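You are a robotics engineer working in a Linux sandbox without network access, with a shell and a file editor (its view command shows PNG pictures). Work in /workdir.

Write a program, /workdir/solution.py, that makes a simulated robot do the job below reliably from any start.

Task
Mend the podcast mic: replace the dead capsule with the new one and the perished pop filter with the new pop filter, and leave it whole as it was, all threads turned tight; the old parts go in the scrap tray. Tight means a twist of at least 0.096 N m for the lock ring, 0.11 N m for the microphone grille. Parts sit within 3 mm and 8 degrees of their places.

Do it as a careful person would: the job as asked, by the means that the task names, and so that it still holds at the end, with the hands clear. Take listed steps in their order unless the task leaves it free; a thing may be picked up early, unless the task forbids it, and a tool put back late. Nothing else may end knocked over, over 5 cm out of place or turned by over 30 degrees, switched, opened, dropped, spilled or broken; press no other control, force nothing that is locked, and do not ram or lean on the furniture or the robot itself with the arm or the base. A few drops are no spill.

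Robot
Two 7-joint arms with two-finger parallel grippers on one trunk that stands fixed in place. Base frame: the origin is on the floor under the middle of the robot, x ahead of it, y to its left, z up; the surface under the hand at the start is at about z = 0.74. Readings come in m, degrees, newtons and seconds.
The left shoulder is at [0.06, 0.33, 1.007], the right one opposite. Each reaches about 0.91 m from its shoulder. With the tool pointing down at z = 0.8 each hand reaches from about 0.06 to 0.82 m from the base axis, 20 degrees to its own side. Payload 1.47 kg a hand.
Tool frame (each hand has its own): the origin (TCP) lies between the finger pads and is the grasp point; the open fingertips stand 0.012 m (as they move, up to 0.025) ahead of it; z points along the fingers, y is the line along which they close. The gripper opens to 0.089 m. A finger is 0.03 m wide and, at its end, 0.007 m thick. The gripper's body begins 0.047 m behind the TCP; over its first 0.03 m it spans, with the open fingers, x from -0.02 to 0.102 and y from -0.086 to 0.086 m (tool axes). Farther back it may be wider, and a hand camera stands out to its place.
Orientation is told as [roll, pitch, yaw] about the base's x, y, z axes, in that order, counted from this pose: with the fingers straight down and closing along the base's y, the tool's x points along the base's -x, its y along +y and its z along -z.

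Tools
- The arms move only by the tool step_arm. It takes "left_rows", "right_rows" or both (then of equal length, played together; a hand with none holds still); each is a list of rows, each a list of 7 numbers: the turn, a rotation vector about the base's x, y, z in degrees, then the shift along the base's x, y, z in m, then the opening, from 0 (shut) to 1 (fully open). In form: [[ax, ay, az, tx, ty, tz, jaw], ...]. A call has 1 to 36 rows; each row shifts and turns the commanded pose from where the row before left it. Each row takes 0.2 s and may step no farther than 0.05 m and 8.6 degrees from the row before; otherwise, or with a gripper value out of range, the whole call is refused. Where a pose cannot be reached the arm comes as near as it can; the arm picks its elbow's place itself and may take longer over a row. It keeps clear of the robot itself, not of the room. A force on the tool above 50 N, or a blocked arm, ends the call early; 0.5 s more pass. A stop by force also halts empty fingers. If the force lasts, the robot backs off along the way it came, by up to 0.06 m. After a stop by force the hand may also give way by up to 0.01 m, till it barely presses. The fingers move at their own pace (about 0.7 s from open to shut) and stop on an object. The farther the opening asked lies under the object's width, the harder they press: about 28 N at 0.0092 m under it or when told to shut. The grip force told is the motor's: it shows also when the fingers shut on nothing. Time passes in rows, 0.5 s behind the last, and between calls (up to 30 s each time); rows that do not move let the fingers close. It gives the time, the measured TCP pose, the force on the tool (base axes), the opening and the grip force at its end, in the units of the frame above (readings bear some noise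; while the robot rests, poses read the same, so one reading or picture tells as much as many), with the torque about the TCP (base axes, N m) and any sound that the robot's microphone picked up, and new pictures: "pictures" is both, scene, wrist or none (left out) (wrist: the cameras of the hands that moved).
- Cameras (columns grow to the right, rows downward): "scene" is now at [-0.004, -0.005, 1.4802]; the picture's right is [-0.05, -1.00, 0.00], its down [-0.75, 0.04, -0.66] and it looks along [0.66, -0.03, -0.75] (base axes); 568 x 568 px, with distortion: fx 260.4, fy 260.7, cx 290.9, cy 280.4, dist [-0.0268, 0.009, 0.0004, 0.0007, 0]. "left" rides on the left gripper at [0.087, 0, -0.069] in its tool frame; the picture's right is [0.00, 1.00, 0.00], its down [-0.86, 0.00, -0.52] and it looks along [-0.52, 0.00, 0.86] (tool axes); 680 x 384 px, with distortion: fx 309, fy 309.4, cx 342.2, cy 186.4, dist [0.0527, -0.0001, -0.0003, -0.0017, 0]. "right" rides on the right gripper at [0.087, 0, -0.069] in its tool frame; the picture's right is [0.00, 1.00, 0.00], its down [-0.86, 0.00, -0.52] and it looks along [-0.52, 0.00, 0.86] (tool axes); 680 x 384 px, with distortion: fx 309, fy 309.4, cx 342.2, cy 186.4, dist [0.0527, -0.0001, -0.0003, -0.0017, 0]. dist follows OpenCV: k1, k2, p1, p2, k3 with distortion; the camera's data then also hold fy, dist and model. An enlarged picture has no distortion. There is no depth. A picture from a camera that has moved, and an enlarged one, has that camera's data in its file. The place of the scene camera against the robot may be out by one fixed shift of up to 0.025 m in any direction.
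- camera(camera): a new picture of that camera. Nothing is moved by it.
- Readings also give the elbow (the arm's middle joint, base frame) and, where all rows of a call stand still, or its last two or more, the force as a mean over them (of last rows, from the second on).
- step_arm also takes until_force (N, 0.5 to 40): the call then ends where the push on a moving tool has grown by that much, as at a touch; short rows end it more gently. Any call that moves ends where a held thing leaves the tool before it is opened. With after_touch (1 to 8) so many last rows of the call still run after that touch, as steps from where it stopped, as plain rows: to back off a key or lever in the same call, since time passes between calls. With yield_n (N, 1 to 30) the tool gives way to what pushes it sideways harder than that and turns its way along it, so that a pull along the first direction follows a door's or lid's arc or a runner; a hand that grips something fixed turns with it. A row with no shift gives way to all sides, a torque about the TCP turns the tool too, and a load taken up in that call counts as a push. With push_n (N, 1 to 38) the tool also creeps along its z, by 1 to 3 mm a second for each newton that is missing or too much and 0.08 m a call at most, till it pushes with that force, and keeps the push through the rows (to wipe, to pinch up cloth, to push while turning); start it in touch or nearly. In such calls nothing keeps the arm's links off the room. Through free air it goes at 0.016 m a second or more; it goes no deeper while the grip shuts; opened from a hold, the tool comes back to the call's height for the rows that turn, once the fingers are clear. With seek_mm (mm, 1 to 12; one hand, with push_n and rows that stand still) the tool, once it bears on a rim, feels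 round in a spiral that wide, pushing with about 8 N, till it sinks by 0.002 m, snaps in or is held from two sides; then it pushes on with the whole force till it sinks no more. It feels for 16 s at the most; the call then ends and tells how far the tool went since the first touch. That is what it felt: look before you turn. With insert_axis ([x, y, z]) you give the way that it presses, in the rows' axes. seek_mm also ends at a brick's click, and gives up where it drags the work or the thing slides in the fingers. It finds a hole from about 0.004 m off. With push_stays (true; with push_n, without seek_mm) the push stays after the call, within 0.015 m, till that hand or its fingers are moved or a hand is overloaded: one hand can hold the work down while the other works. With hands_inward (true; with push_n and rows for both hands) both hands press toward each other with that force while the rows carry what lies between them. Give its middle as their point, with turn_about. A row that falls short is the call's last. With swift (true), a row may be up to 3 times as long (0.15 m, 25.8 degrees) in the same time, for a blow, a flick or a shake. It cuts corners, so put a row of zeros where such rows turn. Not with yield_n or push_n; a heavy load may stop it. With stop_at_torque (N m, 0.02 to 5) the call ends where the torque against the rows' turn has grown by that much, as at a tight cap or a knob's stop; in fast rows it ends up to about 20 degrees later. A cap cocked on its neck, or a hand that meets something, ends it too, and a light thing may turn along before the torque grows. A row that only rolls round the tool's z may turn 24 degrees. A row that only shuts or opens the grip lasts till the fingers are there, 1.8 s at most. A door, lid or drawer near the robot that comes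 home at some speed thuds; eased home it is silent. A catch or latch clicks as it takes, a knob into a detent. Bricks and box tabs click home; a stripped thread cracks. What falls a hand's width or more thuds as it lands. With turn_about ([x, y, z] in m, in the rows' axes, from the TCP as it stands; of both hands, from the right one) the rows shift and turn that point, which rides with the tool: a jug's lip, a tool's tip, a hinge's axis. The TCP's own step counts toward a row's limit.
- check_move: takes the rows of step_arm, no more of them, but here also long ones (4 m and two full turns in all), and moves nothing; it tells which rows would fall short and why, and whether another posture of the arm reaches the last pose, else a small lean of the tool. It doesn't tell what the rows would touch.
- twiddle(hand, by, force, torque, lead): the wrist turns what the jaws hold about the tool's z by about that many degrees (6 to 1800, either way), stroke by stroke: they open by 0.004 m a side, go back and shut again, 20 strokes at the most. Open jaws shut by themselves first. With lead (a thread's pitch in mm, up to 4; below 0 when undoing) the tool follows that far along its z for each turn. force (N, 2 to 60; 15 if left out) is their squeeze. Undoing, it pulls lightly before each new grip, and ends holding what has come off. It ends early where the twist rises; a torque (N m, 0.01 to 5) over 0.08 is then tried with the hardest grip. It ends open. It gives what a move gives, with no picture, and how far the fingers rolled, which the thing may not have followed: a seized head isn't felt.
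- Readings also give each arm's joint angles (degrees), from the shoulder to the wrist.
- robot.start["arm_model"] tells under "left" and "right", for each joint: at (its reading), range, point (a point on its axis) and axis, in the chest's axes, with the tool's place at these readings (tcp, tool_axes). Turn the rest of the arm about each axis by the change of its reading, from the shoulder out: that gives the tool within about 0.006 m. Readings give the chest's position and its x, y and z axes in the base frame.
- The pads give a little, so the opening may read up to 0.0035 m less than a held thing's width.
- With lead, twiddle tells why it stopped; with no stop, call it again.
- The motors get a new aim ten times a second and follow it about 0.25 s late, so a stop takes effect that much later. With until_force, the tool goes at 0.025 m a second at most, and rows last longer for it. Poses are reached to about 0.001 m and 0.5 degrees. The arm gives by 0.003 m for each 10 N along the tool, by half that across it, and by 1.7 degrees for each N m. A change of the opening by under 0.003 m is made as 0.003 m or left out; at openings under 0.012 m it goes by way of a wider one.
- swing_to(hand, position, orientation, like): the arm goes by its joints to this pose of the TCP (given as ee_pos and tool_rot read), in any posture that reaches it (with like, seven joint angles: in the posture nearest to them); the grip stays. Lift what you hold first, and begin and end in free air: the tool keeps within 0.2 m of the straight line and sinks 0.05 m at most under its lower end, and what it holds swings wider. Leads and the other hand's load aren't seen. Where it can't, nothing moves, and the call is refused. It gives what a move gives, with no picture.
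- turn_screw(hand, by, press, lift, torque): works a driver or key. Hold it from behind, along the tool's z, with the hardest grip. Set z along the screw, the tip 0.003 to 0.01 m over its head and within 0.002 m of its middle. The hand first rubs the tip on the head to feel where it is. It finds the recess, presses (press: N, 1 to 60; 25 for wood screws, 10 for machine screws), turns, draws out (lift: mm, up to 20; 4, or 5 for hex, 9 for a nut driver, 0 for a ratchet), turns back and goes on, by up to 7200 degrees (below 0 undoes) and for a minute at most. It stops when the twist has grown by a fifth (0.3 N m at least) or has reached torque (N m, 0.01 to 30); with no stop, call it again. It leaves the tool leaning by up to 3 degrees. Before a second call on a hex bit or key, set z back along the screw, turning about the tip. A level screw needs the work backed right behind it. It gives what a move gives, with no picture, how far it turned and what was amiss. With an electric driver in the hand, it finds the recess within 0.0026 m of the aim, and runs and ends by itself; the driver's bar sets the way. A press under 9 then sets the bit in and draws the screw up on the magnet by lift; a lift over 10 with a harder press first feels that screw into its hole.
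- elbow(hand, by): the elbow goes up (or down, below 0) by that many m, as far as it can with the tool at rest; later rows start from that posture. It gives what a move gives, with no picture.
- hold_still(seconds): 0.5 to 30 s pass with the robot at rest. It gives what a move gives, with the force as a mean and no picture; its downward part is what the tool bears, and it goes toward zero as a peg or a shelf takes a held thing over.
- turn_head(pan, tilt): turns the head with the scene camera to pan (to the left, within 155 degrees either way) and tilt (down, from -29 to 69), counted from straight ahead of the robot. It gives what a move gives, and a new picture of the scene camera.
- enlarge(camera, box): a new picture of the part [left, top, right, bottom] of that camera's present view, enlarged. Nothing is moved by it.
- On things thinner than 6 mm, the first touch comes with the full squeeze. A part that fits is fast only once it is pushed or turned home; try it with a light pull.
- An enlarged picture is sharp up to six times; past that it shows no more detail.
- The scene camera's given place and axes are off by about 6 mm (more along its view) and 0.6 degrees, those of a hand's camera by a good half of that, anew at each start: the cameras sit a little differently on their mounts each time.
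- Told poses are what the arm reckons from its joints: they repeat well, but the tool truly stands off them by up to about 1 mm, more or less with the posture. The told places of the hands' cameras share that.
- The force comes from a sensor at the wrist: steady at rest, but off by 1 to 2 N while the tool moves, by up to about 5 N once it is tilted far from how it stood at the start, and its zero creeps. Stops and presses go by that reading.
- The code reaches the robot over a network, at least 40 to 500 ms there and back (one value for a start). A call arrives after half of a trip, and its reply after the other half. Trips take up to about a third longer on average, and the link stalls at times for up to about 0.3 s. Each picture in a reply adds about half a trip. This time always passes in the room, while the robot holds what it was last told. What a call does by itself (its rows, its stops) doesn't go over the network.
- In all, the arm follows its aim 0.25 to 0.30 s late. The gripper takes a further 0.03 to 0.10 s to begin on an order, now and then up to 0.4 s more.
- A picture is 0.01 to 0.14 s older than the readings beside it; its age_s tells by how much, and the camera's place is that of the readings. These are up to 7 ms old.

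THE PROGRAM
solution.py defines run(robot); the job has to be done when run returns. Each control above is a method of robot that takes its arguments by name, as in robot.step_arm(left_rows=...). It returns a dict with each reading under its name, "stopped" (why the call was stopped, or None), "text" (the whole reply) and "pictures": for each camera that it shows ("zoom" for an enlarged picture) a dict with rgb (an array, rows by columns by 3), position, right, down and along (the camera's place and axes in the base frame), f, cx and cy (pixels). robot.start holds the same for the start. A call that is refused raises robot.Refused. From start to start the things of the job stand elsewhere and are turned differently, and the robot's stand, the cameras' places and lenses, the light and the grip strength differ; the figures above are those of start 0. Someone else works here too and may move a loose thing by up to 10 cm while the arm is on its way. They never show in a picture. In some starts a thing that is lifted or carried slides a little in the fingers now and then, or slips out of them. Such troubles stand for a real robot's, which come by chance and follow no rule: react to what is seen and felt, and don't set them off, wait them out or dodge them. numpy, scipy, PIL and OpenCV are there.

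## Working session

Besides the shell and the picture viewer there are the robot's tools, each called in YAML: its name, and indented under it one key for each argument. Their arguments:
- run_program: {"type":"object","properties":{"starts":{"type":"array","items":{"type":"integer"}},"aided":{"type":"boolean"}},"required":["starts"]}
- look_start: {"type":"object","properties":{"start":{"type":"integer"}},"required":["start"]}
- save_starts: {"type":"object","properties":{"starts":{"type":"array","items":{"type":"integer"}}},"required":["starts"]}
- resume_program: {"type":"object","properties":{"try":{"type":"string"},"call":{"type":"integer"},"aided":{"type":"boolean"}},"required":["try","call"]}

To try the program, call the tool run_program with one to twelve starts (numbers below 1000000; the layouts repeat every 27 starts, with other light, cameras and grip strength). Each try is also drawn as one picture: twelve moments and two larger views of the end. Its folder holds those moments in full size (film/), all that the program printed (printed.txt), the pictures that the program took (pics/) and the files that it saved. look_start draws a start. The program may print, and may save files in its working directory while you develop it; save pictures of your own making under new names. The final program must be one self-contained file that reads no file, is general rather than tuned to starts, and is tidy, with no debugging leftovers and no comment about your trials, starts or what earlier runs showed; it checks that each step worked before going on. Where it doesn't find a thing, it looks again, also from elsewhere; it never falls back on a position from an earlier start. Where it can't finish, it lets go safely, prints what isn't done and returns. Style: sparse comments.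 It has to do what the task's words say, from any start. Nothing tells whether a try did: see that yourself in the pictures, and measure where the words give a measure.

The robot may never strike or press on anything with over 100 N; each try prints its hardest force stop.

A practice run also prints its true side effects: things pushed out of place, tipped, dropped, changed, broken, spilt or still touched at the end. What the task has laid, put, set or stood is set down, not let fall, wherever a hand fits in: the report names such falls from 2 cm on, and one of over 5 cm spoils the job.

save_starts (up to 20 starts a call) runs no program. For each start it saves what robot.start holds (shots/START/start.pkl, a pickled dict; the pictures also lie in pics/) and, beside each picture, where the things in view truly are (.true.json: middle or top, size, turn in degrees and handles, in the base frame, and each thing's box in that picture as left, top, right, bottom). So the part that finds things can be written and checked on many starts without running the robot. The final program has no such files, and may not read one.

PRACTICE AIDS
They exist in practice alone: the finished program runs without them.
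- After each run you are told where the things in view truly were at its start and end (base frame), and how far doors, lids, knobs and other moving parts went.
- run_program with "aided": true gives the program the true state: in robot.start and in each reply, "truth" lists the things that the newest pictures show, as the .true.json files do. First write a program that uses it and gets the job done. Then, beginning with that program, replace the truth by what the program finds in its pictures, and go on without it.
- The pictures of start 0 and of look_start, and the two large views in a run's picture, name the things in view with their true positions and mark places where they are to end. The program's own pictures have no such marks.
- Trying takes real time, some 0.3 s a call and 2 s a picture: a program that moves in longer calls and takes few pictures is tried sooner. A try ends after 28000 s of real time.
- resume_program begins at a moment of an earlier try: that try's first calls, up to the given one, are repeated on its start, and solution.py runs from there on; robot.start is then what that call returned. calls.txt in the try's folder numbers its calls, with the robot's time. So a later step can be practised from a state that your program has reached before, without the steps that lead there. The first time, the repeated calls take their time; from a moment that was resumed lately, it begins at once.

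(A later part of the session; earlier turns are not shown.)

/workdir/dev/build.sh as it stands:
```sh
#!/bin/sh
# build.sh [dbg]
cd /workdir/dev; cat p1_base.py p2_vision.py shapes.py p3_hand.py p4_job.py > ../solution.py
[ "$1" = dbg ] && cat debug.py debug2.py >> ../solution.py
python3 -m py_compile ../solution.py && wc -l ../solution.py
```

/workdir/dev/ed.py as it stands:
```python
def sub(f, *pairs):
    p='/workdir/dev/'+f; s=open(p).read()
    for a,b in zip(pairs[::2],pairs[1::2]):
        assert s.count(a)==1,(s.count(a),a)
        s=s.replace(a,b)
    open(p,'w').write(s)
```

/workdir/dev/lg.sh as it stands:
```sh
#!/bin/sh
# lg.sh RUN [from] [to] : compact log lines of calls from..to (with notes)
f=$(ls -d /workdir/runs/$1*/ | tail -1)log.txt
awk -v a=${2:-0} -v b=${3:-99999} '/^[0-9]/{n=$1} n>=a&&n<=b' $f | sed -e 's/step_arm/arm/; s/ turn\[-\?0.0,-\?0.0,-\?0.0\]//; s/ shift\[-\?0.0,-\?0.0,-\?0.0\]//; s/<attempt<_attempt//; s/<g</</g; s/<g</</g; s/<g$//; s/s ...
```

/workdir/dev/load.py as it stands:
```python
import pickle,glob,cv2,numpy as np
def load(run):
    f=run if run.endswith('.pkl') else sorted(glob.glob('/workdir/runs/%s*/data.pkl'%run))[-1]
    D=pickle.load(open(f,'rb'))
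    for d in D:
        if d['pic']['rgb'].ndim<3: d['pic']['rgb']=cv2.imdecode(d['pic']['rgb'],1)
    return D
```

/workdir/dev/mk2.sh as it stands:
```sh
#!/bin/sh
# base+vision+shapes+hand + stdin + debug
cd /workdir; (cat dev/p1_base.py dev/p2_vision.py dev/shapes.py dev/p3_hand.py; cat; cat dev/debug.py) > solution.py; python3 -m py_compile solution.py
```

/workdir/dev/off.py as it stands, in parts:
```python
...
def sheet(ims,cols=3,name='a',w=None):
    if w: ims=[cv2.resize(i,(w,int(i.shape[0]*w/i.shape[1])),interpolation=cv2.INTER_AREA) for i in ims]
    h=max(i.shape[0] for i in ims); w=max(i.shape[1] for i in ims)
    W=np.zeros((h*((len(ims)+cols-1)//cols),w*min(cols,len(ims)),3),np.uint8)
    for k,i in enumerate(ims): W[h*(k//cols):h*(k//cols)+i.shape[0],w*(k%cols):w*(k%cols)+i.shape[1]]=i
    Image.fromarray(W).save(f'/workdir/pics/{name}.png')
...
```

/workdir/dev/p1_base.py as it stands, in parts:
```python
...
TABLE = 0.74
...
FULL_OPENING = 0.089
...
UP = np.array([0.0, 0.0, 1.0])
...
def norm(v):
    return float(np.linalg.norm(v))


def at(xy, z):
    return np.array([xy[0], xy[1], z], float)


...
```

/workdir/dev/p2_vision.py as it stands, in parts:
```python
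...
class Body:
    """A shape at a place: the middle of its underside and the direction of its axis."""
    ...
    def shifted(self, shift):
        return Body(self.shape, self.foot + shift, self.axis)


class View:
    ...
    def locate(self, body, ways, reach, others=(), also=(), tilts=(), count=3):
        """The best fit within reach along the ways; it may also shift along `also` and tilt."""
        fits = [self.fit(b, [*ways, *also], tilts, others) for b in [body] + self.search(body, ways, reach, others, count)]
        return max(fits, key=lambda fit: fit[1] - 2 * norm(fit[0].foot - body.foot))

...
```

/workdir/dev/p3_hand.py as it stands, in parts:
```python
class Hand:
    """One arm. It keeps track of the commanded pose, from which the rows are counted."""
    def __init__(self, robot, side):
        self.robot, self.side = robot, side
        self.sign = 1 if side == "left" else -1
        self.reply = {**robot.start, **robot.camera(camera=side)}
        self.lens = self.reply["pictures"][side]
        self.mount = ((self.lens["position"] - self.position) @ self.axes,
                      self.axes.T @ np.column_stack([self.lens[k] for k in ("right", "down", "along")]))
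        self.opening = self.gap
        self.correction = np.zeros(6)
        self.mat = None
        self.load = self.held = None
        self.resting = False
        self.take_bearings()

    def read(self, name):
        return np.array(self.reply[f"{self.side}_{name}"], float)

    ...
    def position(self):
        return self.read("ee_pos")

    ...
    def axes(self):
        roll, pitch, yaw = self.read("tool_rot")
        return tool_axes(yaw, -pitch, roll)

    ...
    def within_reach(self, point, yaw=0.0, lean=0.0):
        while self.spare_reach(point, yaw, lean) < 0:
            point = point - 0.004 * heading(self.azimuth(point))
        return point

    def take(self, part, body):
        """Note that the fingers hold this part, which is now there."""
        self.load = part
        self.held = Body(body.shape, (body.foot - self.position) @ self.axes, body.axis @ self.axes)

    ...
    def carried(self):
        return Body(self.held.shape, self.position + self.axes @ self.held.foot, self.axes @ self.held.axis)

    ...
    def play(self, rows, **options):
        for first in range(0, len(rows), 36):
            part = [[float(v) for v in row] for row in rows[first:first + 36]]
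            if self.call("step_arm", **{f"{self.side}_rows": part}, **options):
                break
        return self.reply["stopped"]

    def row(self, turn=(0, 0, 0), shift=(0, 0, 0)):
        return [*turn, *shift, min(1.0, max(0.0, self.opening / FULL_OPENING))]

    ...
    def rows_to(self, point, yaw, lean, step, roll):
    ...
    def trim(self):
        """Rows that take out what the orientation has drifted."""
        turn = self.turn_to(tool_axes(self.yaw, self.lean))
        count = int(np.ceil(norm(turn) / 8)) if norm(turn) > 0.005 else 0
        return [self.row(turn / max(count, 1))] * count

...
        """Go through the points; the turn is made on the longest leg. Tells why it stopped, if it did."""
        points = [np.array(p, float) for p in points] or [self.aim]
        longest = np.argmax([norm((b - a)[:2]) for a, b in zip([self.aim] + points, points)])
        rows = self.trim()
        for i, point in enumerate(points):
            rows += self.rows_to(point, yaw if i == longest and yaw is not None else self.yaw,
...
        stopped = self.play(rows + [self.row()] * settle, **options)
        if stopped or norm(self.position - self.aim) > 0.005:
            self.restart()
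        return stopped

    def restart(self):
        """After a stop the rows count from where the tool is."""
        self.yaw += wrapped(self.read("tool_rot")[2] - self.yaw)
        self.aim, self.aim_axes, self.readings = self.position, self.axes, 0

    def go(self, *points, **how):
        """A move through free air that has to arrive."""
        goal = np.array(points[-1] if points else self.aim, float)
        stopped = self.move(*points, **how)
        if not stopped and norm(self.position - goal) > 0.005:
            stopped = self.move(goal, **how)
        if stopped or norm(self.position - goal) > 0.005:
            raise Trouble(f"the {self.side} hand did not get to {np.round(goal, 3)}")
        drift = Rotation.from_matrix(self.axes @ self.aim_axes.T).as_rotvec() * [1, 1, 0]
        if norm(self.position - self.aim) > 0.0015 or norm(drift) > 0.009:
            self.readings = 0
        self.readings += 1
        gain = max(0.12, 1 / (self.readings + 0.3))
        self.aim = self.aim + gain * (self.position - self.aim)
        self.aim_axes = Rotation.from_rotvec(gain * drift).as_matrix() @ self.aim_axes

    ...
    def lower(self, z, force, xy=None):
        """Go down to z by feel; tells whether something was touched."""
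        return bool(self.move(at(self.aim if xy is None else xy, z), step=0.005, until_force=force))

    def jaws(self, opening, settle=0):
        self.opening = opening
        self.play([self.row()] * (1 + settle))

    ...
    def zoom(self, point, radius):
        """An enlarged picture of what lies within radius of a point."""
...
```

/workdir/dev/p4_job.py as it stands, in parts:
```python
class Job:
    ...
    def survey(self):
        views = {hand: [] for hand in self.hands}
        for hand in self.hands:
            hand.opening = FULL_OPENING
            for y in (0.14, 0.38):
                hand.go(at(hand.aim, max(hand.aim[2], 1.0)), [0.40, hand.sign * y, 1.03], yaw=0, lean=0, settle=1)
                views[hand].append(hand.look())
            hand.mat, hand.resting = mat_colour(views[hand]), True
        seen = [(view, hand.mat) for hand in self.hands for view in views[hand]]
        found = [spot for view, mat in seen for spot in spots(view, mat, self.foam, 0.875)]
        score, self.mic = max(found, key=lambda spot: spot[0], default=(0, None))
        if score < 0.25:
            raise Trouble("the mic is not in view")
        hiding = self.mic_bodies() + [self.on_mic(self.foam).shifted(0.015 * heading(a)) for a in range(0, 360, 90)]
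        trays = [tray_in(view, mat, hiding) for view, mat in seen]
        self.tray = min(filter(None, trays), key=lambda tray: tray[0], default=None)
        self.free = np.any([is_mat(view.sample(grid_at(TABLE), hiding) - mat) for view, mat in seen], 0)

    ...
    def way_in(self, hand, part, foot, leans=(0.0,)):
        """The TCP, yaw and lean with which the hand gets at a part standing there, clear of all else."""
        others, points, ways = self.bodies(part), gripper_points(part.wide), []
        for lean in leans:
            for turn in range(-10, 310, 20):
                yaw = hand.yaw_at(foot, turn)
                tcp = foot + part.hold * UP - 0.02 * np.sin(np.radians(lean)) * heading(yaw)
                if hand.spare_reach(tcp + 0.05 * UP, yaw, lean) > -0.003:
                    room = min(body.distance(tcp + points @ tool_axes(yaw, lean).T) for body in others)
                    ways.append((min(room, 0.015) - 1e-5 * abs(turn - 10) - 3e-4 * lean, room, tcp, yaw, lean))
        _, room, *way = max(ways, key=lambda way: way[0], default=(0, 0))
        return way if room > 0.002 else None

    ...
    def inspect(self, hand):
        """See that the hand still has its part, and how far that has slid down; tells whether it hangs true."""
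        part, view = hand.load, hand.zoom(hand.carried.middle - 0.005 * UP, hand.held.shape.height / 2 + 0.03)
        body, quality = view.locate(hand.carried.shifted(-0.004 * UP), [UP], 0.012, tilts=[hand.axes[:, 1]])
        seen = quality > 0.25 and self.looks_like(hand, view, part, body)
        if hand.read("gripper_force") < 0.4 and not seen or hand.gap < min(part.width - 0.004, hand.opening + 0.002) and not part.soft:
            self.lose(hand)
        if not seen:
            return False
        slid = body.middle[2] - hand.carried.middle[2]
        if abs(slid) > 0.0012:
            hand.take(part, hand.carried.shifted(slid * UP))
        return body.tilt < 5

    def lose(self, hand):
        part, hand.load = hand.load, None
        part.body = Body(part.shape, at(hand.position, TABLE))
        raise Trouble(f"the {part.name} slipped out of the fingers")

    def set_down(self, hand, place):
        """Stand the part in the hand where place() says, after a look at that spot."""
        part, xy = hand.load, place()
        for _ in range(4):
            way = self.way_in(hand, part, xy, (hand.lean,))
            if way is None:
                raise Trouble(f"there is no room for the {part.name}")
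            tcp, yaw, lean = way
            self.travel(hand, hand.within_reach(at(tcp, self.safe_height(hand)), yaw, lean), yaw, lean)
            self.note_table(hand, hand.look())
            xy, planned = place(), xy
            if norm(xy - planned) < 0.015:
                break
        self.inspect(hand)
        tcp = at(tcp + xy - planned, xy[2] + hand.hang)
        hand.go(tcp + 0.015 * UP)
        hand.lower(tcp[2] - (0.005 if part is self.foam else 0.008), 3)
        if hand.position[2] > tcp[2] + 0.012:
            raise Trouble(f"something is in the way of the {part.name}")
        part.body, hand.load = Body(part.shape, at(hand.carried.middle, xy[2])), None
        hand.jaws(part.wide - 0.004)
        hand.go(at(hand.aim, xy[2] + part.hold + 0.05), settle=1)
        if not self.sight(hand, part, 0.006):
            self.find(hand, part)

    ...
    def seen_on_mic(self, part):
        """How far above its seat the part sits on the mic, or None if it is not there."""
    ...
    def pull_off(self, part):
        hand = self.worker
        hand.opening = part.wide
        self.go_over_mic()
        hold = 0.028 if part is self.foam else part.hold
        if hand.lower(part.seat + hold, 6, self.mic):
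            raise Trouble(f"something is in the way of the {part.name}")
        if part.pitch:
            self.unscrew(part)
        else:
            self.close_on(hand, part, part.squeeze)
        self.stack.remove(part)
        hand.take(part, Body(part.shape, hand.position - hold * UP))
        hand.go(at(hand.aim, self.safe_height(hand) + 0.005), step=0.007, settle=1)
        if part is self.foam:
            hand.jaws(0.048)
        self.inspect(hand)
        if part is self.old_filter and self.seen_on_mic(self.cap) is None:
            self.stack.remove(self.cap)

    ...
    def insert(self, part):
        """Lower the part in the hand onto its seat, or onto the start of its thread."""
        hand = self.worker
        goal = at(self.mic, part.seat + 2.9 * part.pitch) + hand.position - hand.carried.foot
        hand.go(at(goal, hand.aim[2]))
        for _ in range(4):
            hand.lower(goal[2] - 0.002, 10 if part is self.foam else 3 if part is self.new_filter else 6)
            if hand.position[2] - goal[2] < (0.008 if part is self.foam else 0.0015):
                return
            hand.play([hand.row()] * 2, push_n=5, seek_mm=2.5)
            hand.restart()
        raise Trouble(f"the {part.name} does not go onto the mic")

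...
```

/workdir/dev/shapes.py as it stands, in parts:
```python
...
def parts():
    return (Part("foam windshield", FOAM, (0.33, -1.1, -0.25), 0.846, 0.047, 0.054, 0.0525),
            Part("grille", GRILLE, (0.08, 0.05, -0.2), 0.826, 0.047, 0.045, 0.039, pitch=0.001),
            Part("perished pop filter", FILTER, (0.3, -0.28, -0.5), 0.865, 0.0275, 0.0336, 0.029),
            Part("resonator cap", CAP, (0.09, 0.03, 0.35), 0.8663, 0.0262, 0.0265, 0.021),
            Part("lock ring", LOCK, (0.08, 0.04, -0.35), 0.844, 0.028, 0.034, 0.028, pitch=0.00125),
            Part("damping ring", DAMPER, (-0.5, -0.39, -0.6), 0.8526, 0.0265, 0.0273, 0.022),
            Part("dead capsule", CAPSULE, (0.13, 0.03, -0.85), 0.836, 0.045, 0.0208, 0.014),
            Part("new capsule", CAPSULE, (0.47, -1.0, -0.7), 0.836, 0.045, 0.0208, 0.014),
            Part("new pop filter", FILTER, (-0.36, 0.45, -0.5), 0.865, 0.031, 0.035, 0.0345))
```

run_program:
  starts: [1,5]
  aided: true

```text
start 1: the program ran to its end; ended at 66 s after 52 calls; force stops 0; side effects: mc shield is still touched; picture: runs/034_start1/film.png
truly, at the start (base frame, m): podcast mic middle [0.619, 0.098, 0.795], turned -51.0 degrees; new capsule middle [0.586, -0.088, 0.765], turned -32.0 degrees; new pop filter middle [0.535, -0.211, 0.755], turned 72.0 degrees; foam windshield middle [0.619, 0.098, 0.875], turned -51.0 degrees; microphone grille middle [0.619, 0.098, 0.86], turned -51.0 degrees; scrap top [0.531, 0.336, 0.744], turned -70.0 degrees; spares board middle [0.559, -0.231, 0.745], turned -89.0 degrees; scrap tray middle [0.531, 0.336, 0.752], turned -70.0 degrees
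truly, at the end (base frame, m): podcast mic middle [0.619, 0.098, 0.795], turned -51.0 degrees; new capsule middle [0.586, -0.088, 0.765], turned -32.0 degrees; new pop filter middle [0.535, -0.211, 0.755], turned 72.0 degrees; foam windshield middle [0.62, 0.097, 0.874], turned -44.0 degrees; microphone grille middle [0.619, 0.098, 0.86], turned -50.0 degrees; scrap top [0.531, 0.336, 0.744], turned -70.0 degrees; microphone leaflet middle [0.836, -0.025, 0.873], turned -90.0 degrees; scrap tray middle [0.531, 0.336, 0.752], turned -70.0 degrees; spares board middle [0.559, -0.231, 0.745], turned -89.0 degrees
feel z1 [0.1 0.7 0.4] 0.0545 7.9 slid 1 t0 mic [0.619, 0.098] y-51 
A grip 0.0557 z1 [-0.1  0.7  0.6] 0.0556 0.9 slid 0 t0 mic [0.619, 0.098] y-51 
A pull z31 [-0.3  0.3 -0.1] 0.056 1.3 slid 1 t0 mic [0.619, 0.098] y-51 
A pull z61 [0.1 0.2 0. ] 0.0556 1.4 slid 2 t0 mic [0.619, 0.098] y-51 
A down z1 [ 0.5 -0.1  1.8] 0.0556 1.3 slid 1 t0 mic [0.619, 0.098] y-51 
B grip 0.0549 z1 [0.1 0.2 0.3] 0.0552 1.2 slid 1 t0 mic [0.619, 0.098] y-51 
B pull z30 [-0.2  0.1  0. ] 0.0556 0.8 slid 5 t2 mic [0.619, 0.098] y-51 
B pull z60 [ 0.1  0.1 -0.2] 0.0552 1.4 slid 5 t2 mic [0.619, 0.098] y-51 
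B down z2 [ 0.5 -0.2  2.3] 0.0556 1.7 slid 2 t0 mic [0.619, 0.098] y-51 
C grip 0.0565 z0 [0.3 0.  0.5] 0.0564 0.3 slid -0 t0 mic [0.619, 0.098] y-51 
C pull z31 [-0.5 -0.1 -0.1] 0.0568 0.9 slid 5 t5 mic [0.619, 0.098] y-51 
C down z1 [ 0.2 -0.2  1.1] 0.0564 0.7 slid 1 t0 mic [0.619, 0.098] y-51 
L grip 0.0400 z3 [-0.7 -0.1  3.6] 0.0435 8.3 slid 3 t0 mic [0.619, 0.098] y-51 
L pull z20 [ 0.  -0.2  0. ] 0.0396 0.2 slid 20 t0 mic [0.619, 0.098] y-51 
L down z5 [-0.9 -0.2  6.6] 0.0405 0.8 slid 5 t0 mic [0.619, 0.098] y-51 
M grip 0.0350 z2 [-0.4 -0.1  2.7] 0.0377 6.2 slid 1 t0 mic [0.619, 0.098] y-51 
M pull z19 [-0.5 -0.5  0.2] 0.0349 0.1 slid 19 t0 mic [0.619, 0.098] y-51 
M down z4 [-0.6 -0.5  4.9] 0.0351 0.2 slid 3 t1 mic [0.619, 0.098] y-51 
t 66 calls 53 cpu 1

start 5: the program ran to its end; ended at 70 s after 52 calls; force stops 0; side effects: mc shield is still touched; picture: runs/034_start5/film.png
truly, at the start (base frame, m): podcast mic middle [0.494, 0.044, 0.795], turned -131.0 degrees; new capsule middle [0.498, -0.336, 0.765], turned -141.0 degrees; new pop filter middle [0.562, -0.25, 0.755], turned 170.0 degrees; foam windshield middle [0.494, 0.044, 0.875], turned -131.0 degrees; microphone grille middle [0.494, 0.044, 0.86], turned -131.0 degrees; scrap top [0.521, 0.276, 0.744], turned -52.0 degrees; spares board middle [0.545, -0.311, 0.745], turned -101.0 degrees; scrap tray middle [0.521, 0.276, 0.752], turned -52.0 degrees; microphone leaflet middle [0.836, -0.091, 0.873], turned -86.0 degrees
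truly, at the end (base frame, m): podcast mic middle [0.494, 0.044, 0.795], turned -131.0 degrees; new capsule middle [0.498, -0.336, 0.765], turned -141.0 degrees; new pop filter middle [0.562, -0.25, 0.755], turned 170.0 degrees; foam windshield middle [0.494, 0.044, 0.874], turned -123.0 degrees; microphone grille middle [0.494, 0.044, 0.86], turned -130.0 degrees; scrap top [0.521, 0.276, 0.744], turned -52.0 degrees; scrap tray middle [0.521, 0.276, 0.752], turned -52.0 degrees; spares board middle [0.545, -0.311, 0.745], turned -101.0 degrees; microphone leaflet middle [0.836, -0.091, 0.873], turned -86.0 degrees
feel z0 [ 0.7 -2.3  1.7] 0.0535 8.3 slid -0 t0 mic [0.494, 0.044] y-131 
A grip 0.0547 z0 [ 0.2 -0.5  0.4] 0.0548 1.2 slid -0 t0 mic [0.494, 0.044] y-131 
A pull z7 [-0.4 -1.   0. ] 0.0553 0.9 slid 0 t0 mic [0.494, 0.044] y-131 
A pull z60 [-0.1  0.   0.1] 0.0548 1.3 slid 2 t1 mic [0.494, 0.044] y-131 
A down z2 [-0.1  0.6  4. ] 0.0553 1.7 slid 1 t0 mic [0.494, 0.044] y-131 
B grip 0.0539 z0 [ 0.  -0.1  0.3] 0.054 1.1 slid -0 t0 mic [0.494, 0.044] y-131 
B pull z21 [ 0.   0.  -0.2] 0.0535 1.3 slid 2 t0 mic [0.494, 0.044] y-131 
B pull z61 [ 0.2  0.  -0.3] 0.0535 1.7 slid 7 t1 mic [0.494, 0.044] y-131 
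B down z5 [ 0.2 -0.3 -0.2] 0.0532 0.9 slid 5 t0 mic [0.494, 0.044] y-131 
C grip 0.0555 z0 [ 0.  -0.4  0.4] 0.056 1.5 slid -0 t0 mic [0.494, 0.044] y-131 
C pull z30 [-0.4 -0.2 -0.4] 0.056 1.2 slid -1 t1 mic [0.494, 0.044] y-131 
C down z1 [ 0.3 -0.3  1.2] 0.0555 1.0 slid 1 t0 mic [0.494, 0.044] y-131 
L grip 0.0400 z2 [ 1.  -0.1  3. ] 0.0435 12.2 slid 2 t0 mic [0.494, 0.044] y-131 
L pull z19 [ 0.1 -0.1  0. ] 0.0387 0.1 slid 18 t0 mic [0.494, 0.044] y-131 
L down z5 [-0.2 -0.1  0.6] 0.0393 1.2 slid 5 t0 mic [0.494, 0.044] y-131 
M grip 0.0350 z1 [-0.1 -0.2  2.1] 0.0385 13.3 slid 0 t0 mic [0.494, 0.044] y-131 
M pull z19 [-0.2  0.  -0.2] 0.0335 0.1 slid 18 t0 mic [0.494, 0.044] y-131 
M down z4 [-2.3  1.2  6.7] 0.034 0.5 slid 4 t0 mic [0.494, 0.044] y-131 
t 69 calls 53 cpu 1
```

```bash
cd /workdir; grep -h STOP runs/034_start*/log.txt | sed 's/EXTRA.*//' | cut -c1-70,170-330; grep -c . runs/034_start5/log.txt; W=400 dev/lg.sh 034_start5 10 14
```

```text
11 16.2 step_arm L n1 turn[0.0,0.0,0.0] shift[0.0,0.0,0.0] jaw0.0557 -,-53,88,36,67,-166] STOP stopped in row 1 (left hand): the held thing left the tool; the commanded pose is now the measured one 
27 38.1 step_arm L n12 turn[0.0,0.0,0.0] shift[0.0,0.0,-60.0] jaw0.054556 g1.7 j[60,42,-52,88,35,66,-166] STOP stopped in row 12 (left hand): the held thing left the tool; the commanded pose is now the measured one 
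41 54.2 step_arm L n4 turn[-0.0,0.0,-0.0] shift[-0.1,-0.2,19.8] jaw0.060,38,-52,83,31,73,-163] STOP stopped in row 4 (left hand): the held thing left the tool; the commanded pose is now the measured one 
49 63.5 step_arm L n4 turn[0.0,-0.2,-0.0] shift[0.2,0.3,20.2] jaw0.03559,38,-51,83,30,73,-162] STOP stopped in row 4 (left hand): the held thing left the tool; the commanded pose is now the measured one 
13 16.9 step_arm L n5 turn[0.0,0.0,0.0] shift[0.0,-0.1,30.0] jaw0.0547,17,-30,113,10,53,-152] STOP stopped in row 2 (left hand): the held thing left the tool; the commanded pose is now the measured one 
23 31.0 step_arm L n5 turn[0.0,0.0,0.0] shift[0.0,-0.2,30.2] jaw0.0539,-28,112,9,55,-151] STOP stopped in row 4 (left hand): the held thing left the tool; the commanded pose is now the measured one 
27 38.2 step_arm L n12 turn[0.0,0.0,0.0] shift[0.0,0.0,-60.0] jaw0.053.0532 g0.9 j[57,16,-25,113,9,52,-151] STOP stopped in row 12 (left hand): the force on the tool changed by as much as was asked; the commanded pose now lies on t
41 56.4 step_arm L n4 turn[-0.0,0.0,0.0] shift[-0.1,-0.1,20.0] jaw0.04,-24,108,6,61,-149] STOP stopped in row 4 (left hand): the held thing left the tool; the commanded pose is now the measured one 
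43 59.1 step_arm L n5 turn[-0.1,-0.0,-0.0] shift[-0.2,0.0,-18.9] jaw0..0393 g1.2 j[55,13,-24,109,6,59,-149] STOP stopped in row 5 (left hand): the force on the tool changed by as much as was asked; the commanded pose now lies on th
49 67.0 step_arm L n4 turn[0.2,0.0,0.0] shift[0.2,-0.4,19.7] jaw0.035023,108,5,61,-149] STOP stopped in row 4 (left hand): the held thing left the tool; the commanded pose is now the measured one 
53
10 13.8 arm L n2 shift[0.1,-0.1,0.1] jaw0.0640 -> p[0.4939,0.0443,0.8741] r[0.0,0.0,1.6] F[0.1,0.2,-0.1] M[-0.04,0.01,0.01] gap0.0645 g0.1 j[58,17,-26,113,10,52,-152] @move<go
11 15.2 arm L n1 jaw0.0547 -> p[0.494,0.0441,0.8743] r[0.0,0.0,1.6] F[0.2,-0.5,0.4] M[-0.05,0.01,-0.01] gap0.0548 g1.2 j[58,17,-26,113,10,52,-152] @jaws
12 15.2 camera L pic7 @look<state
13 16.9 arm L n5 shift[0.0,-0.1,30.0] jaw0.0547 -> p[0.4938,0.0443,0.8806] r[0.0,0.1,1.6] F[-0.4,-1.0,0.0] M[-0.08,0.06,-0.01] gap0.0553 g0.9 j[61,17,-30,113,10,53,-152] STOP row 2 (left hand): the held thing left the tool; the commanded pose is now the measured one EXTRA {'stopped in row 2 (left hand)': 'the held thing left the tool; the commanded pose is now the measured one'} @move
14 16.9 camera L pic8 @look<state
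```

```bash
cd /workdir/dev; python3 - <<'E'
from ed import sub
sub('p4_job.py',
'''        part, view = hand.load, hand.zoom(hand.carried.middle - 0.005 * UP, hand.held.shape.height / 2 + 0.03)
        body, quality = view.locate(hand.carried.shifted(-0.004 * UP), [UP], 0.012, tilts=[hand.axes[:, 1]])
''','''        part, reach = hand.load, 0.007 + hand.load.shape.height / 6
        expected = hand.carried.shifted(-reach / 2 * UP)
        view = hand.zoom(expected.middle, part.shape.height / 2 + 0.03)
        body, quality = view.locate(expected, [UP], reach, tilts=[hand.axes[:, 1]])
''',
'''        if hand.read("gripper_force") < 0.4 and not seen or hand.gap < min(part.width - 0.004, hand.opening + 0.002) and not part.soft:
            self.lose(hand)
''','''        if not seen if part.soft else hand.gap < part.width - 0.004:
            self.lose(hand)
''',
'''        hold = 0.028 if part is self.foam else part.hold
        if hand.lower(part.seat + hold, 6, self.mic):''','''        if hand.lower(part.seat + part.hold, 6, self.mic):''',
'hand.position - hold * UP','hand.position - part.hold * UP',
'''        if part is self.foam:
            hand.jaws(0.048)
''','',
'''        if part is self.old_filter and self.seen_on_mic(self.cap) is None:
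''','''        if part is self.old_filter and hand.gap > 0.0318:  # the cap, pinched inside, comes along
''',
'min(room, 0.015) - 1e-5 * abs(turn - 10) - 3e-4 * lean','min(room, 0.01) - 2e-5 * abs(turn - 10) - 3e-4 * lean',
'part.body = Body(part.shape, at(hand.position, TABLE))\n        raise','part.body = Body(part.shape, at(hand.slipped_at, TABLE))\n        raise',
'(0.005 if part is self.foam else 0.008)','(0.004 if part.soft else 0.008)',
'10 if part is self.foam else 3 if part is self.new_filter else 6','3 if part is self.new_filter else 6',
)
sub('shapes.py','0.846, 0.047, 0.054, 0.0525)','0.846, 0.028, 0.0554, 0.0554)')
sub('p3_hand.py',
'self.load = self.held = None','self.load = self.held = self.slipped_at = None',
'        self.load = part\n','        self.load, self.slipped_at = part, self.position\n',
'''    def move(self, *points, yaw=None, lean=None, step=0.035, roll=23.5, settle=0, **options):
        """Go through the points; the turn is made on the longest leg. Tells why it stopped, if it did."""
        points = [np.array(p, float) for p in points] or [self.aim]
        longest = np.argmax([norm((b - a)[:2]) for a, b in zip([self.aim] + points, points)])
        rows = self.trim()
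        for i, point in enumerate(points):
            rows += self.rows_to(point, yaw if i == longest and yaw is not None else self.yaw,
                                 lean if i == longest and lean is not None else self.lean, step, roll)
        stopped = self.play(rows + [self.row()] * settle, **options)
        if stopped or norm(self.position - self.aim) > 0.005:
            self.restart()
        return stopped
''','''    def move(self, point=None, yaw=None, lean=None, step=0.035, roll=23.5, settle=0, **options):
        """Go straight to a pose; tells why it stopped, if it did."""
        pose = [now if new is None else new for new, now in ((point, self.aim), (yaw, self.yaw), (lean, self.lean))]
        for _ in range(6):
            stopped = self.play(self.trim() + self.rows_to(*pose, step, roll) + [self.row()] * settle, **options)
            if stopped or norm(self.position - self.aim) > 0.005:
                self.restart()
            if "left the tool" not in str(stopped):
                break
            self.slipped_at = self.position
            if self.load and not self.load.soft:  # a soft thing, held lightly, sets off this stop and yet stays
                break
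        return stopped
''',
'''        self.aim, self.aim_axes, self.readings = self.position, self.axes, 0
''','''        self.aim, self.aim_axes, self.readings = self.position, self.axes, 0
        self.lean = -float(np.round(self.read("tool_rot")[1] / 2) * 2)
''',
'''    def go(self, *points, **how):
        """A move through free air that has to arrive."""
        goal = np.array(points[-1] if points else self.aim, float)
        stopped = self.move(*points, **how)
''','''    def go(self, goal=None, **how):
        """A move through free air that has to arrive."""
        goal = np.array(self.aim if goal is None else goal, float)
        stopped = self.move(goal, **how)
''')
sub('p4_job.py','hand.go(at(hand.aim, max(hand.aim[2], 1.0)), [0.40, hand.sign * y, 1.03], yaw=0, lean=0, settle=1)','hand.go([0.40, hand.sign * y, 1.03], yaw=0, lean=0, settle=1)',
'''            hand.opening = FULL_OPENING
''','''            hand.opening = FULL_OPENING
            if hand.aim[2] < 0.99:
                hand.go(hand.within_reach(at(hand.aim, 1.0)))
''')
E
./build.sh dbg
```

```text
1241 ../solution.py
```

run_program:
  starts: [1]
  aided: true

```text
start 1: the program ran to its end; ended at 316 s after 185 calls; force stops 0; side effects: mc old filter was dropped, not set down; picture: runs/035_start1/film.png
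truly, at the start (base frame, m): podcast mic middle [0.619, 0.098, 0.795], turned -51.0 degrees; new capsule middle [0.586, -0.088, 0.765], turned -32.0 degrees; new pop filter middle [0.535, -0.211, 0.755], turned 72.0 degrees; foam windshield middle [0.619, 0.098, 0.875], turned -51.0 degrees; microphone grille middle [0.619, 0.098, 0.86], turned -51.0 degrees; scrap top [0.531, 0.336, 0.744], turned -70.0 degrees; spares board middle [0.559, -0.231, 0.745], turned -89.0 degrees; scrap tray middle [0.531, 0.336, 0.752], turned -70.0 degrees
truly, at the end (base frame, m): podcast mic middle [0.628, 0.104, 0.795], turned -51.0 degrees; new capsule middle [0.586, -0.088, 0.765], turned -32.0 degrees; damping ring middle [0.663, -0.025, 0.744], turned -46.0 degrees; resonator cap middle [0.586, -0.028, 0.745], turned 64.0 degrees; new pop filter middle [0.535, -0.211, 0.755], turned 72.0 degrees; foam windshield middle [0.486, 0.14, 0.768], turned -43.0 degrees; lock ring middle [0.546, 0.219, 0.75], turned 156.0 degrees; microphone grille middle [0.507, 0.015, 0.773], turned 139.0 degrees; dead capsule middle [0.537, 0.318, 0.763], turned -19.0 degrees; perished pop filter middle [0.472, 0.086, 0.749], turned -175.0 degrees; scrap top [0.532, 0.336, 0.744], turned -70.0 degrees; scrap tray middle [0.532, 0.336, 0.752], turned -70.0 degrees; spares board middle [0.559, -0.231, 0.745], turned -89.0 degrees
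Trouble: the perished pop filter slipped out of the fingers
Trouble: the perished pop filter is out of reach
Trouble: the perished pop filter is out of reach
Trouble: the perished pop filter is out of reach
Trouble: the perished pop filter is out of reach
Trouble: the perished pop filter is out of reach
Trouble: the perished pop filter is out of reach
Not done: scrap the perished pop filter; fit the new capsule; fit the damping ring; fit the lock ring; fit the resonator cap; fit the new pop filter; fit the grille; fit the foam windshield
t 316 calls 186 cpu 12
```

```bash
cd /workdir; grep '^#' runs/035_start1/log.txt | cut -c1-190 | sed -n 5,44p
```

```text
# ==== STEP take_off foam windshield t 42.3 call 27
# MIC [0.6194, 0.0984] true [0.619, 0.098, 0.795] yaw -51.0 q0.90 d[0.5, -0.2, 0.0] t0.0
# INSPECT foam windshield True held [0.1, 0.1, 30.8] err[-0.5, 0.7, -1.2] tilt1 q0.81 d[2.5, -0.3, 5.6] t4.5 | col[0.35, -0.71, -1.0] n87 True
# INSPECT foam windshield True held [0.1, 0.1, 30.8] err[-0.3, 0.6, -0.4] tilt1 q0.78 d[2.2, 0.0, 7.8] t4.3 | col[0.33, -0.81, -0.72] n88 True
# SIGHT foam windshield True [0.4862, 0.1409, 0.74] err[0.2, 0.9, 0.5] tilt0 q0.98 d[-0.2, -0.1, 0.0] t0.0 | col[0.34, -1.01, -0.46] n207 True
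# ==== STEP take_off grille t 69.1 call 43
# MIC [0.6194, 0.0984] true [0.619, 0.098, 0.795] yaw -51.0 q0.89 d[-0.0, 0.0, 0.0] t0.0
# INSPECT grille True held [0.1, 0.0, 47.0] err[-0.2, 0.8, -0.3] tilt0 q0.69 d[0.1, -0.2, 10.3] t0.4 | col[0.13, -0.0, -1.23] n130 True
# INSPECT grille True held [0.1, 0.0, 47.0] err[-0.2, 0.5, -0.7] tilt0 q0.82 d[-0.2, 0.0, 9.5] t0.4 | col[0.13, -0.04, -0.97] n144 True
# SIGHT grille True [0.5078, 0.015, 0.74] err[0.8, -0.0, 0.5] tilt0 q0.64 d[0.2, -0.4, 0.0] t0.0 | col[0.1, -0.0, -0.53] n220 True
# ==== STEP take_off perished pop filter t 133.8 call 75
# MIC [0.6193, 0.0983] true [0.619, 0.098, 0.795] yaw -51.0 q0.89 d[-0.3, -0.2, 0.0] t0.0
# !! inspect raised the perished pop filter slipped out of the fingers
# ==== STEP take_off resonator cap t 151.9 call 86
# MIC [0.6276, 0.1045] true [0.628, 0.104, 0.795] yaw -51.0 q0.49 d[-0.2, 0.0, 8.2] t1.5 | col[0.11, 0.0, -0.13] n57 False | q0.37 d[6.9, 4.4, 0.0] t0.0 | q0.74 d[8.3, 6.1, 0.0] t0.0 | q0.80
# INSPECT resonator cap True held [0.0, 0.0, 27.8] err[0.8, 0.0, -0.7] tilt0 q0.93 d[0.1, -0.0, 2.8] t0.8 | col[0.12, -0.03, -0.89] n66 True
# INSPECT resonator cap True held [0.0, 0.0, 27.8] err[-0.4, 0.9, -0.9] tilt0 q0.94 d[-0.0, 0.1, 4.5] t0.7 | col[0.14, -0.04, -1.19] n66 True
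# SIGHT resonator cap True [0.5858, -0.0278, 0.74] err[-0.2, 0.2, 0.3] tilt0 q0.98 d[0.0, -0.7, 0.0] t0.0 | col[0.11, -0.02, -0.64] n72 True
# ==== STEP take_off lock ring t 182.2 call 108
# MIC [0.6277, 0.1046] true [0.628, 0.104, 0.795] yaw -51.0 q0.89 d[0.3, 0.2, 0.0] t0.0
# INSPECT lock ring True held [0.0, -0.0, 28.0] err[-0.1, 1.0, 0.5] tilt0 q0.94 d[0.0, -0.1, 4.3] t0.3 | col[0.1, -0.04, -0.69] n109 True
# INSPECT lock ring True held [0.0, -0.0, 28.0] err[-0.5, 0.9, 0.3] tilt0 q0.92 d[0.1, 0.0, 4.3] t0.3 | col[0.14, -0.07, -0.6] n108 True
# SIGHT lock ring True [0.5461, 0.2191, 0.74] err[0.1, 0.1, 0.6] tilt0 q0.94 d[0.0, -0.2, 0.0] t0.0 | col[0.05, -0.03, -0.69] n120 True
# ==== STEP take_off damping ring t 246.8 call 141
# MIC [0.6278, 0.1046] true [0.628, 0.104, 0.795] yaw -51.0 q0.90 d[0.2, 0.1, 0.0] t0.0
# INSPECT damping ring True held [0.0, -0.0, 26.5] err[1.0, 0.3, -0.1] tilt0 q0.97 d[0.0, -0.0, 4.1] t0.4 | col[-0.41, -0.36, -1.4] n44 True
# INSPECT damping ring True held [0.0, -0.0, 26.5] err[1.0, 0.7, 0.0] tilt0 q0.96 d[0.0, -0.0, 4.1] t0.5 | col[-0.44, -0.38, -1.38] n44 True
# SIGHT damping ring True [0.6635, -0.0246, 0.74] err[0.5, 0.4, 0.5] tilt0 q0.98 d[0.1, -0.1, 0.0] t0.0 | col[-0.39, -0.31, -1.18] n52 True
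# ==== STEP take_off dead capsule t 273.1 call 158
# MIC [0.6277, 0.1046] true [0.628, 0.104, 0.795] yaw -51.0 q0.90 d[-0.1, -0.2, 0.0] t0.0
# INSPECT dead capsule True held [-0.1, 0.2, 45.0] err[-0.5, 0.7, 0.2] tilt0 q0.83 d[-0.0, 0.0, 6.9] t0.4 | col[0.09, 0.12, -1.81] n91 True
# ==== STEP scrap dead capsule t 285.2 call 165
# INSPECT dead capsule True held [-0.1, 0.2, 45.0] err[-0.3, 0.8, -0.5] tilt0 q0.77 d[0.1, 0.0, 7.0] t0.4 | col[0.07, 0.18, -1.85] n90 True
# SIGHT dead capsule True [0.5374, 0.3184, 0.744] err[0.4, 0.4, -0.1] tilt0 q0.93 d[0.0, -0.2, 0.0] t0.0 | col[0.16, 0.02, -0.9] n114 True
# ==== STEP scrap perished pop filter t 296.4 call 173
```

```bash
cd /workdir; W=215 dev/lg.sh 035 77 90 | grep -v '^#'; cd dev; python3 - <<'E'
from off import *
D=load('035')
L=[(i,d) for i,d in enumerate(D) if 78<=d['call']<=90 and d['tag']!='map']
ims=[cv2.putText(np.clip(d['pic']['rgb']*1.8,0,255).astype(np.uint8),'%d %s'%(i,d['tag'][:40]),(4,16),0,0.6,(255,255,0),1) for i,d in L]
for i,d in L: print(i,d['call'],{k:(t['centre'],t['tilt']) for k,t in d['truth'].items() if 'perished' in k or 'resonator' in k or 'podcast' in k})
sheet(ims[:6],3,w=480)
E
```

```text
77 138.4 enlarge L box=[163,26,525,230] pic27 @zoom<go_over_mic<pull_off<take_off<attempt
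78 141.5 arm L n8 turn[-0.0,-0.1,-0.0] shift[-0.1,0.1,-32.4] jaw0.0520 until_force=6 -> p[0.6193,0.098,0.8924] r[0.2,-0.1,-7.4] F[-0.3,0.0,0.3] M[0.01,-0.05,0.01] gap0.0517 g0.0 j[43,32,-26,88,15,63,-174] @move<lowe
79 143.2 arm L n1 jaw0.0290 -> p[0.6194,0.0983,0.8923] r[0.2,-0.1,-7.3] F[-0.7,-0.1,0.6] M[0.0,-0.06,0.05] gap0.0344 g14.9 j[43,32,-26,88,15,63,-174] @jaws<close_on<pull_off<take_off
80 145.4 arm L n6 shift[0.0,0.0,28.9] jaw0.0290 -> p[0.622,0.098,0.9289] r[0.0,-0.7,-7.4] F[-0.9,1.0,0.7] M[-0.13,-0.16,0.04] gap0.0332 g11.1 j[42,30,-26,85,14,67,-173] @move<go<pull_off<take_off
81 147.1 arm L n4 turn[0.1,0.7,-0.0] shift[-2.7,0.3,-7.5] jaw0.0290 -> p[0.6165,0.0979,0.9139] r[0.0,0.5,-7.4] F[-0.3,-0.2,0.2] M[0.03,-0.05,0.01] gap0.0295 g0.1 j[42,31,-26,87,14,66,-173] STOP row 4 (left hand): th
82 148.7 arm L n4 turn[-0.1,-0.5,0.0] shift[2.8,0.4,7.5] jaw0.0290 -> p[0.6188,0.0983,0.9212] r[0.1,0.0,-7.4] F[0.1,0.0,0.0] M[0.0,0.01,0.02] gap0.0295 g0.1 j[42,31,-26,86,14,67,-173] @move<go<pull_off<take_off
83 148.7 enlarge L box=[175,165,517,358] pic28 @zoom<inspect<pull_off<take_off<attempt
84 150.7 arm L n1 jaw0.0415 -> p[0.6188,0.0984,0.9213] r[0.1,0.0,-7.4] F[0.0,0.0,-0.1] M[0.0,-0.01,0.01] gap0.0416 g0.1 j[42,31,-26,86,14,67,-173] @jaws<recover
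85 151.9 arm L n2 turn[-0.1,0.0,0.0] shift[0.0,0.0,-7.3] jaw0.0415 -> p[0.619,0.0982,0.9147] r[0.1,0.0,-7.4] F[0.0,-0.1,0.2] M[0.02,-0.02,0.01] gap0.0416 g0.1 j[42,31,-25,86,14,66,-173] @move<recover
86 153.2 arm L n2 turn[0.0,0.0,-0.1] shift[0.5,0.0,11.1] jaw0.0430 -> p[0.6197,0.0984,0.9251] r[0.1,0.0,-7.4] F[-0.1,0.0,0.0] M[0.0,-0.02,0.0] gap0.0416 g0.0 j[42,30,-25,85,14,67,-173] @move<go<fly<travel<go_over_mi
87 153.2 enlarge L box=[162,24,524,228] pic29 @zoom<go_over_mic<pull_off<take_off<attempt
88 153.2 camera L pic30 @look<go_over_mic<pull_off<take_off<attempt
89 156.0 arm L n3 turn[-0.1,0.0,0.8] shift[8.0,6.0,-0.1] jaw0.0430 -> p[0.6276,0.1048,0.9246] r[-0.1,0.0,-6.7] F[0.0,-0.5,0.0] M[0.08,-0.01,0.01] gap0.0416 g0.1 j[40,32,-25,84,14,68,-173] @move<go<fly<travel<go_over
90 156.0 enlarge L box=[163,25,525,229] pic31 @zoom<go_over_mic<pull_off<take_off<attempt
28 83 {'podcast mic': ([0.628, 0.104, 0.795], 0), 'resonator cap': ([0.627, 0.105, 0.872], 0), 'perished pop filter': ([0.472, 0.086, 0.749], 180)}
29 87 {'podcast mic': ([0.628, 0.104, 0.795], 0), 'resonator cap': ([0.627, 0.105, 0.872], 0), 'perished pop filter': ([0.472, 0.086, 0.749], 180)}
30 88 {'podcast mic': ([0.628, 0.104, 0.795], 0), 'resonator cap': ([0.627, 0.105, 0.872], 0)}
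31 90 {'podcast mic': ([0.628, 0.104, 0.795], 0), 'resonator cap': ([0.627, 0.105, 0.872], 0)}
```

View /workdir/pics/a.png

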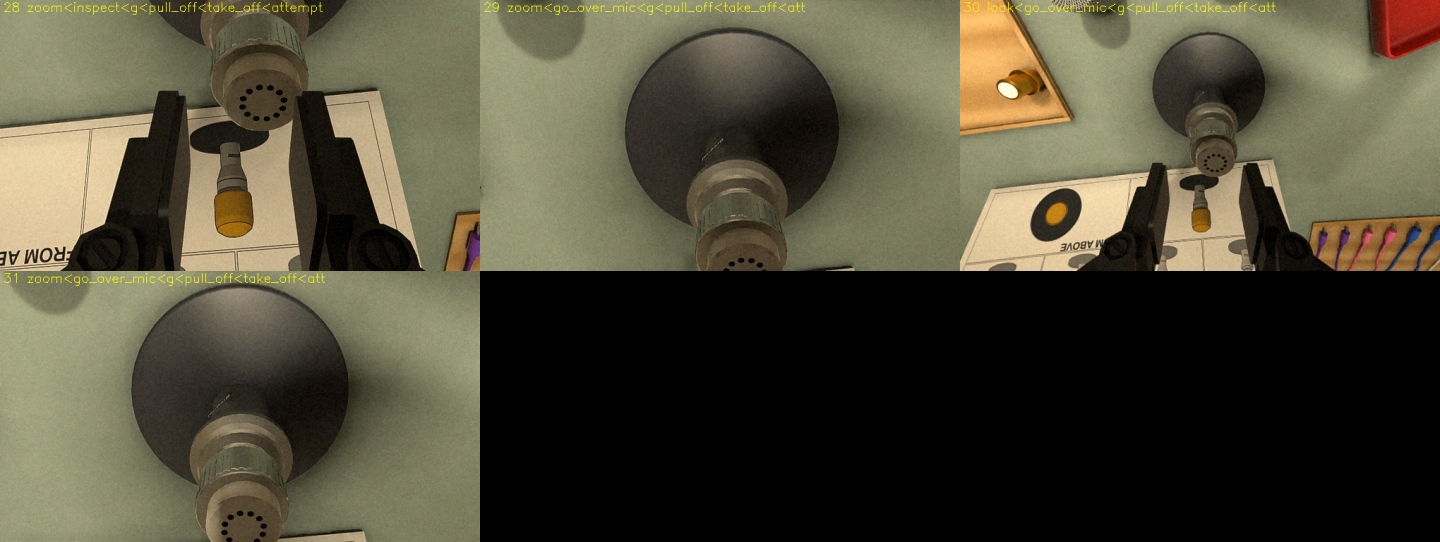

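```bash
cd /workdir/dev; grep -E '^(80|81|82) ' ../runs/035_start1/log.txt | grep -o 'EXTRA.*' | cut -c1-300; grep -n -E '^ *(7[6-9]|8[01])\b' ../runs/035_start1/calls.txt | cut -c1-150; ./mk2.sh <<'E'


def run(robot):
    T=robot.truth; h=Hand(robot,'left'); h.opening=0.029; z=h.position[2]; m=h.position[:2]
    def state(tag):
        h.zoom(h.position-0.02*UP,0.03); g=lambda n:(T[n]['centre'],T[n]['tilt']) if n in robot.now else None
        print(tag,'z%.1f'%((h.position[2]-z)*1000),h.read('ft_force'),h.read('moment'),h.gap,h.read('gripper_force'),'fil',g('perished pop filter'),'cap',g('resonator cap'),'mic',g('podcast mic'))
    state('start')
    for k in range(1,9):
        h.move(at(m,z+0.002*k),step=0.002,settle=1); state('up %d'%(2*k))
        if h.read('ft_force')[2]<-9: break
    h.move(at(m,z),step=0.002); h.jaws(0.045); state('open'); h.jaws(0.0350); state('light')
    for k in range(1,4):
        h.move(at(m,z+0.006*k),step=0.003); state('up %d'%(6*k))
E
```

```text
EXTRA {'heard': 'thud','stopped in row 4 (left hand)': 'the held thing left the tool; the commanded pose is now the measured one'} @move<go<pull_off<take_off<attempt<_attempt
76:76 138.4 s step_arm
77:77 138.8 s enlarge
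78:78 141.5 s step_arm
79:79 143.2 s step_arm
80:80 145.4 s step_arm
81:81 147.1 s step_arm
```

resume_program:
  try: "035_start1"
  call: 79
  aided: true

```text
start 1: the program ran to its end; ended at 159 s after 17 calls; force stops 0; side effects: mc old filter is still touched; picture: runs/036_start1/film.png
truly, at the start (base frame, m): podcast mic middle [0.619, 0.098, 0.795], turned -51.0 degrees; new capsule middle [0.586, -0.088, 0.765], turned -32.0 degrees; new pop filter middle [0.535, -0.211, 0.755], turned 72.0 degrees; foam windshield middle [0.619, 0.098, 0.875], turned -51.0 degrees; microphone grille middle [0.619, 0.098, 0.86], turned -51.0 degrees; scrap top [0.531, 0.336, 0.744], turned -70.0 degrees; spares board middle [0.559, -0.231, 0.745], turned -89.0 degrees; scrap tray middle [0.531, 0.336, 0.752], turned -70.0 degrees
truly, at the end (base frame, m): podcast mic middle [0.619, 0.098, 0.795], turned -51.0 degrees; new capsule middle [0.586, -0.088, 0.765], turned -32.0 degrees; resonator cap middle [0.62, 0.098, 0.872], turned -52.0 degrees; new pop filter middle [0.535, -0.211, 0.755], turned 72.0 degrees; foam windshield middle [0.486, 0.14, 0.768], turned -43.0 degrees; lock ring middle [0.619, 0.098, 0.855], turned -51.0 degrees; microphone grille middle [0.507, 0.015, 0.773], turned 139.0 degrees; perished pop filter middle [0.62, 0.098, 0.892], turned -51.0 degrees; scrap top [0.531, 0.336, 0.744], turned -70.0 degrees; microphone leaflet middle [0.836, -0.025, 0.873], turned -90.0 degrees; scrap tray middle [0.531, 0.336, 0.752], turned -70.0 degrees; spares board middle [0.559, -0.231, 0.745], turned -89.0 degrees; purple synth plug middle [0.928, 0.278, 0.749], turned -90.0 degrees; purple synth plug middle [0.928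, 0.315, 0.749], turned -90.0 degrees; pink synth plug middle [0.928, 0.352, 0.749], turned -90.0 degrees
start z0.0 [-0.7 -0.1  0.6] [ 0.   -0.06  0.05] 0.0344 14.2 fil ([0.619, 0.098, 0.874], 0) cap None mic ([0.619, 0.098, 0.795], 0)
up 2 z-0.1 [ 1.  -0.6 -4.4] [-0.01 -0.05  0.02] 0.0351 15.4 fil ([0.619, 0.098, 0.874], 0) cap None mic ([0.619, 0.098, 0.795], 0)
up 4 z0.1 [ 1.7 -0.9 -9.9] [-0.07  0.08  0.03] 0.0349 15.1 fil ([0.619, 0.098, 0.875], 1) cap None mic ([0.619, 0.098, 0.795], 0)
open z0.4 [ 0.  -0.1  0.1] [ 0.02 -0.01  0.01] 0.0456 0.2 fil ([0.62, 0.097, 0.874], 0) cap None mic ([0.619, 0.098, 0.795], 0)
light z0.3 [ 0.1 -0.2  0. ] [0.03 0.01 0.01] 0.0349 0.7 fil ([0.619, 0.098, 0.875], 0) cap None mic ([0.619, 0.098, 0.795], 0)
up 6 z6.6 [ 0.  -0.1 -0.1] [0.01 0.   0.01] 0.0349 0.3 fil ([0.62, 0.098, 0.881], 0) cap None mic ([0.619, 0.098, 0.795], 0)
up 12 z11.9 [-0.3 -0.1  0.1] [ 0.02 -0.06  0.01] 0.0349 0.6 fil ([0.62, 0.098, 0.886], 0) cap ([0.62, 0.098, 0.872], 0) mic ([0.619, 0.098, 0.795], 0)
up 18 z18.2 [-0.2 -0.3  0. ] [ 0.05 -0.04  0.01] 0.0349 0.5 fil ([0.62, 0.098, 0.892], 0) cap ([0.62, 0.098, 0.872], 0) mic ([0.619, 0.098, 0.795], 0)
t 158 calls 18 cpu 0
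```

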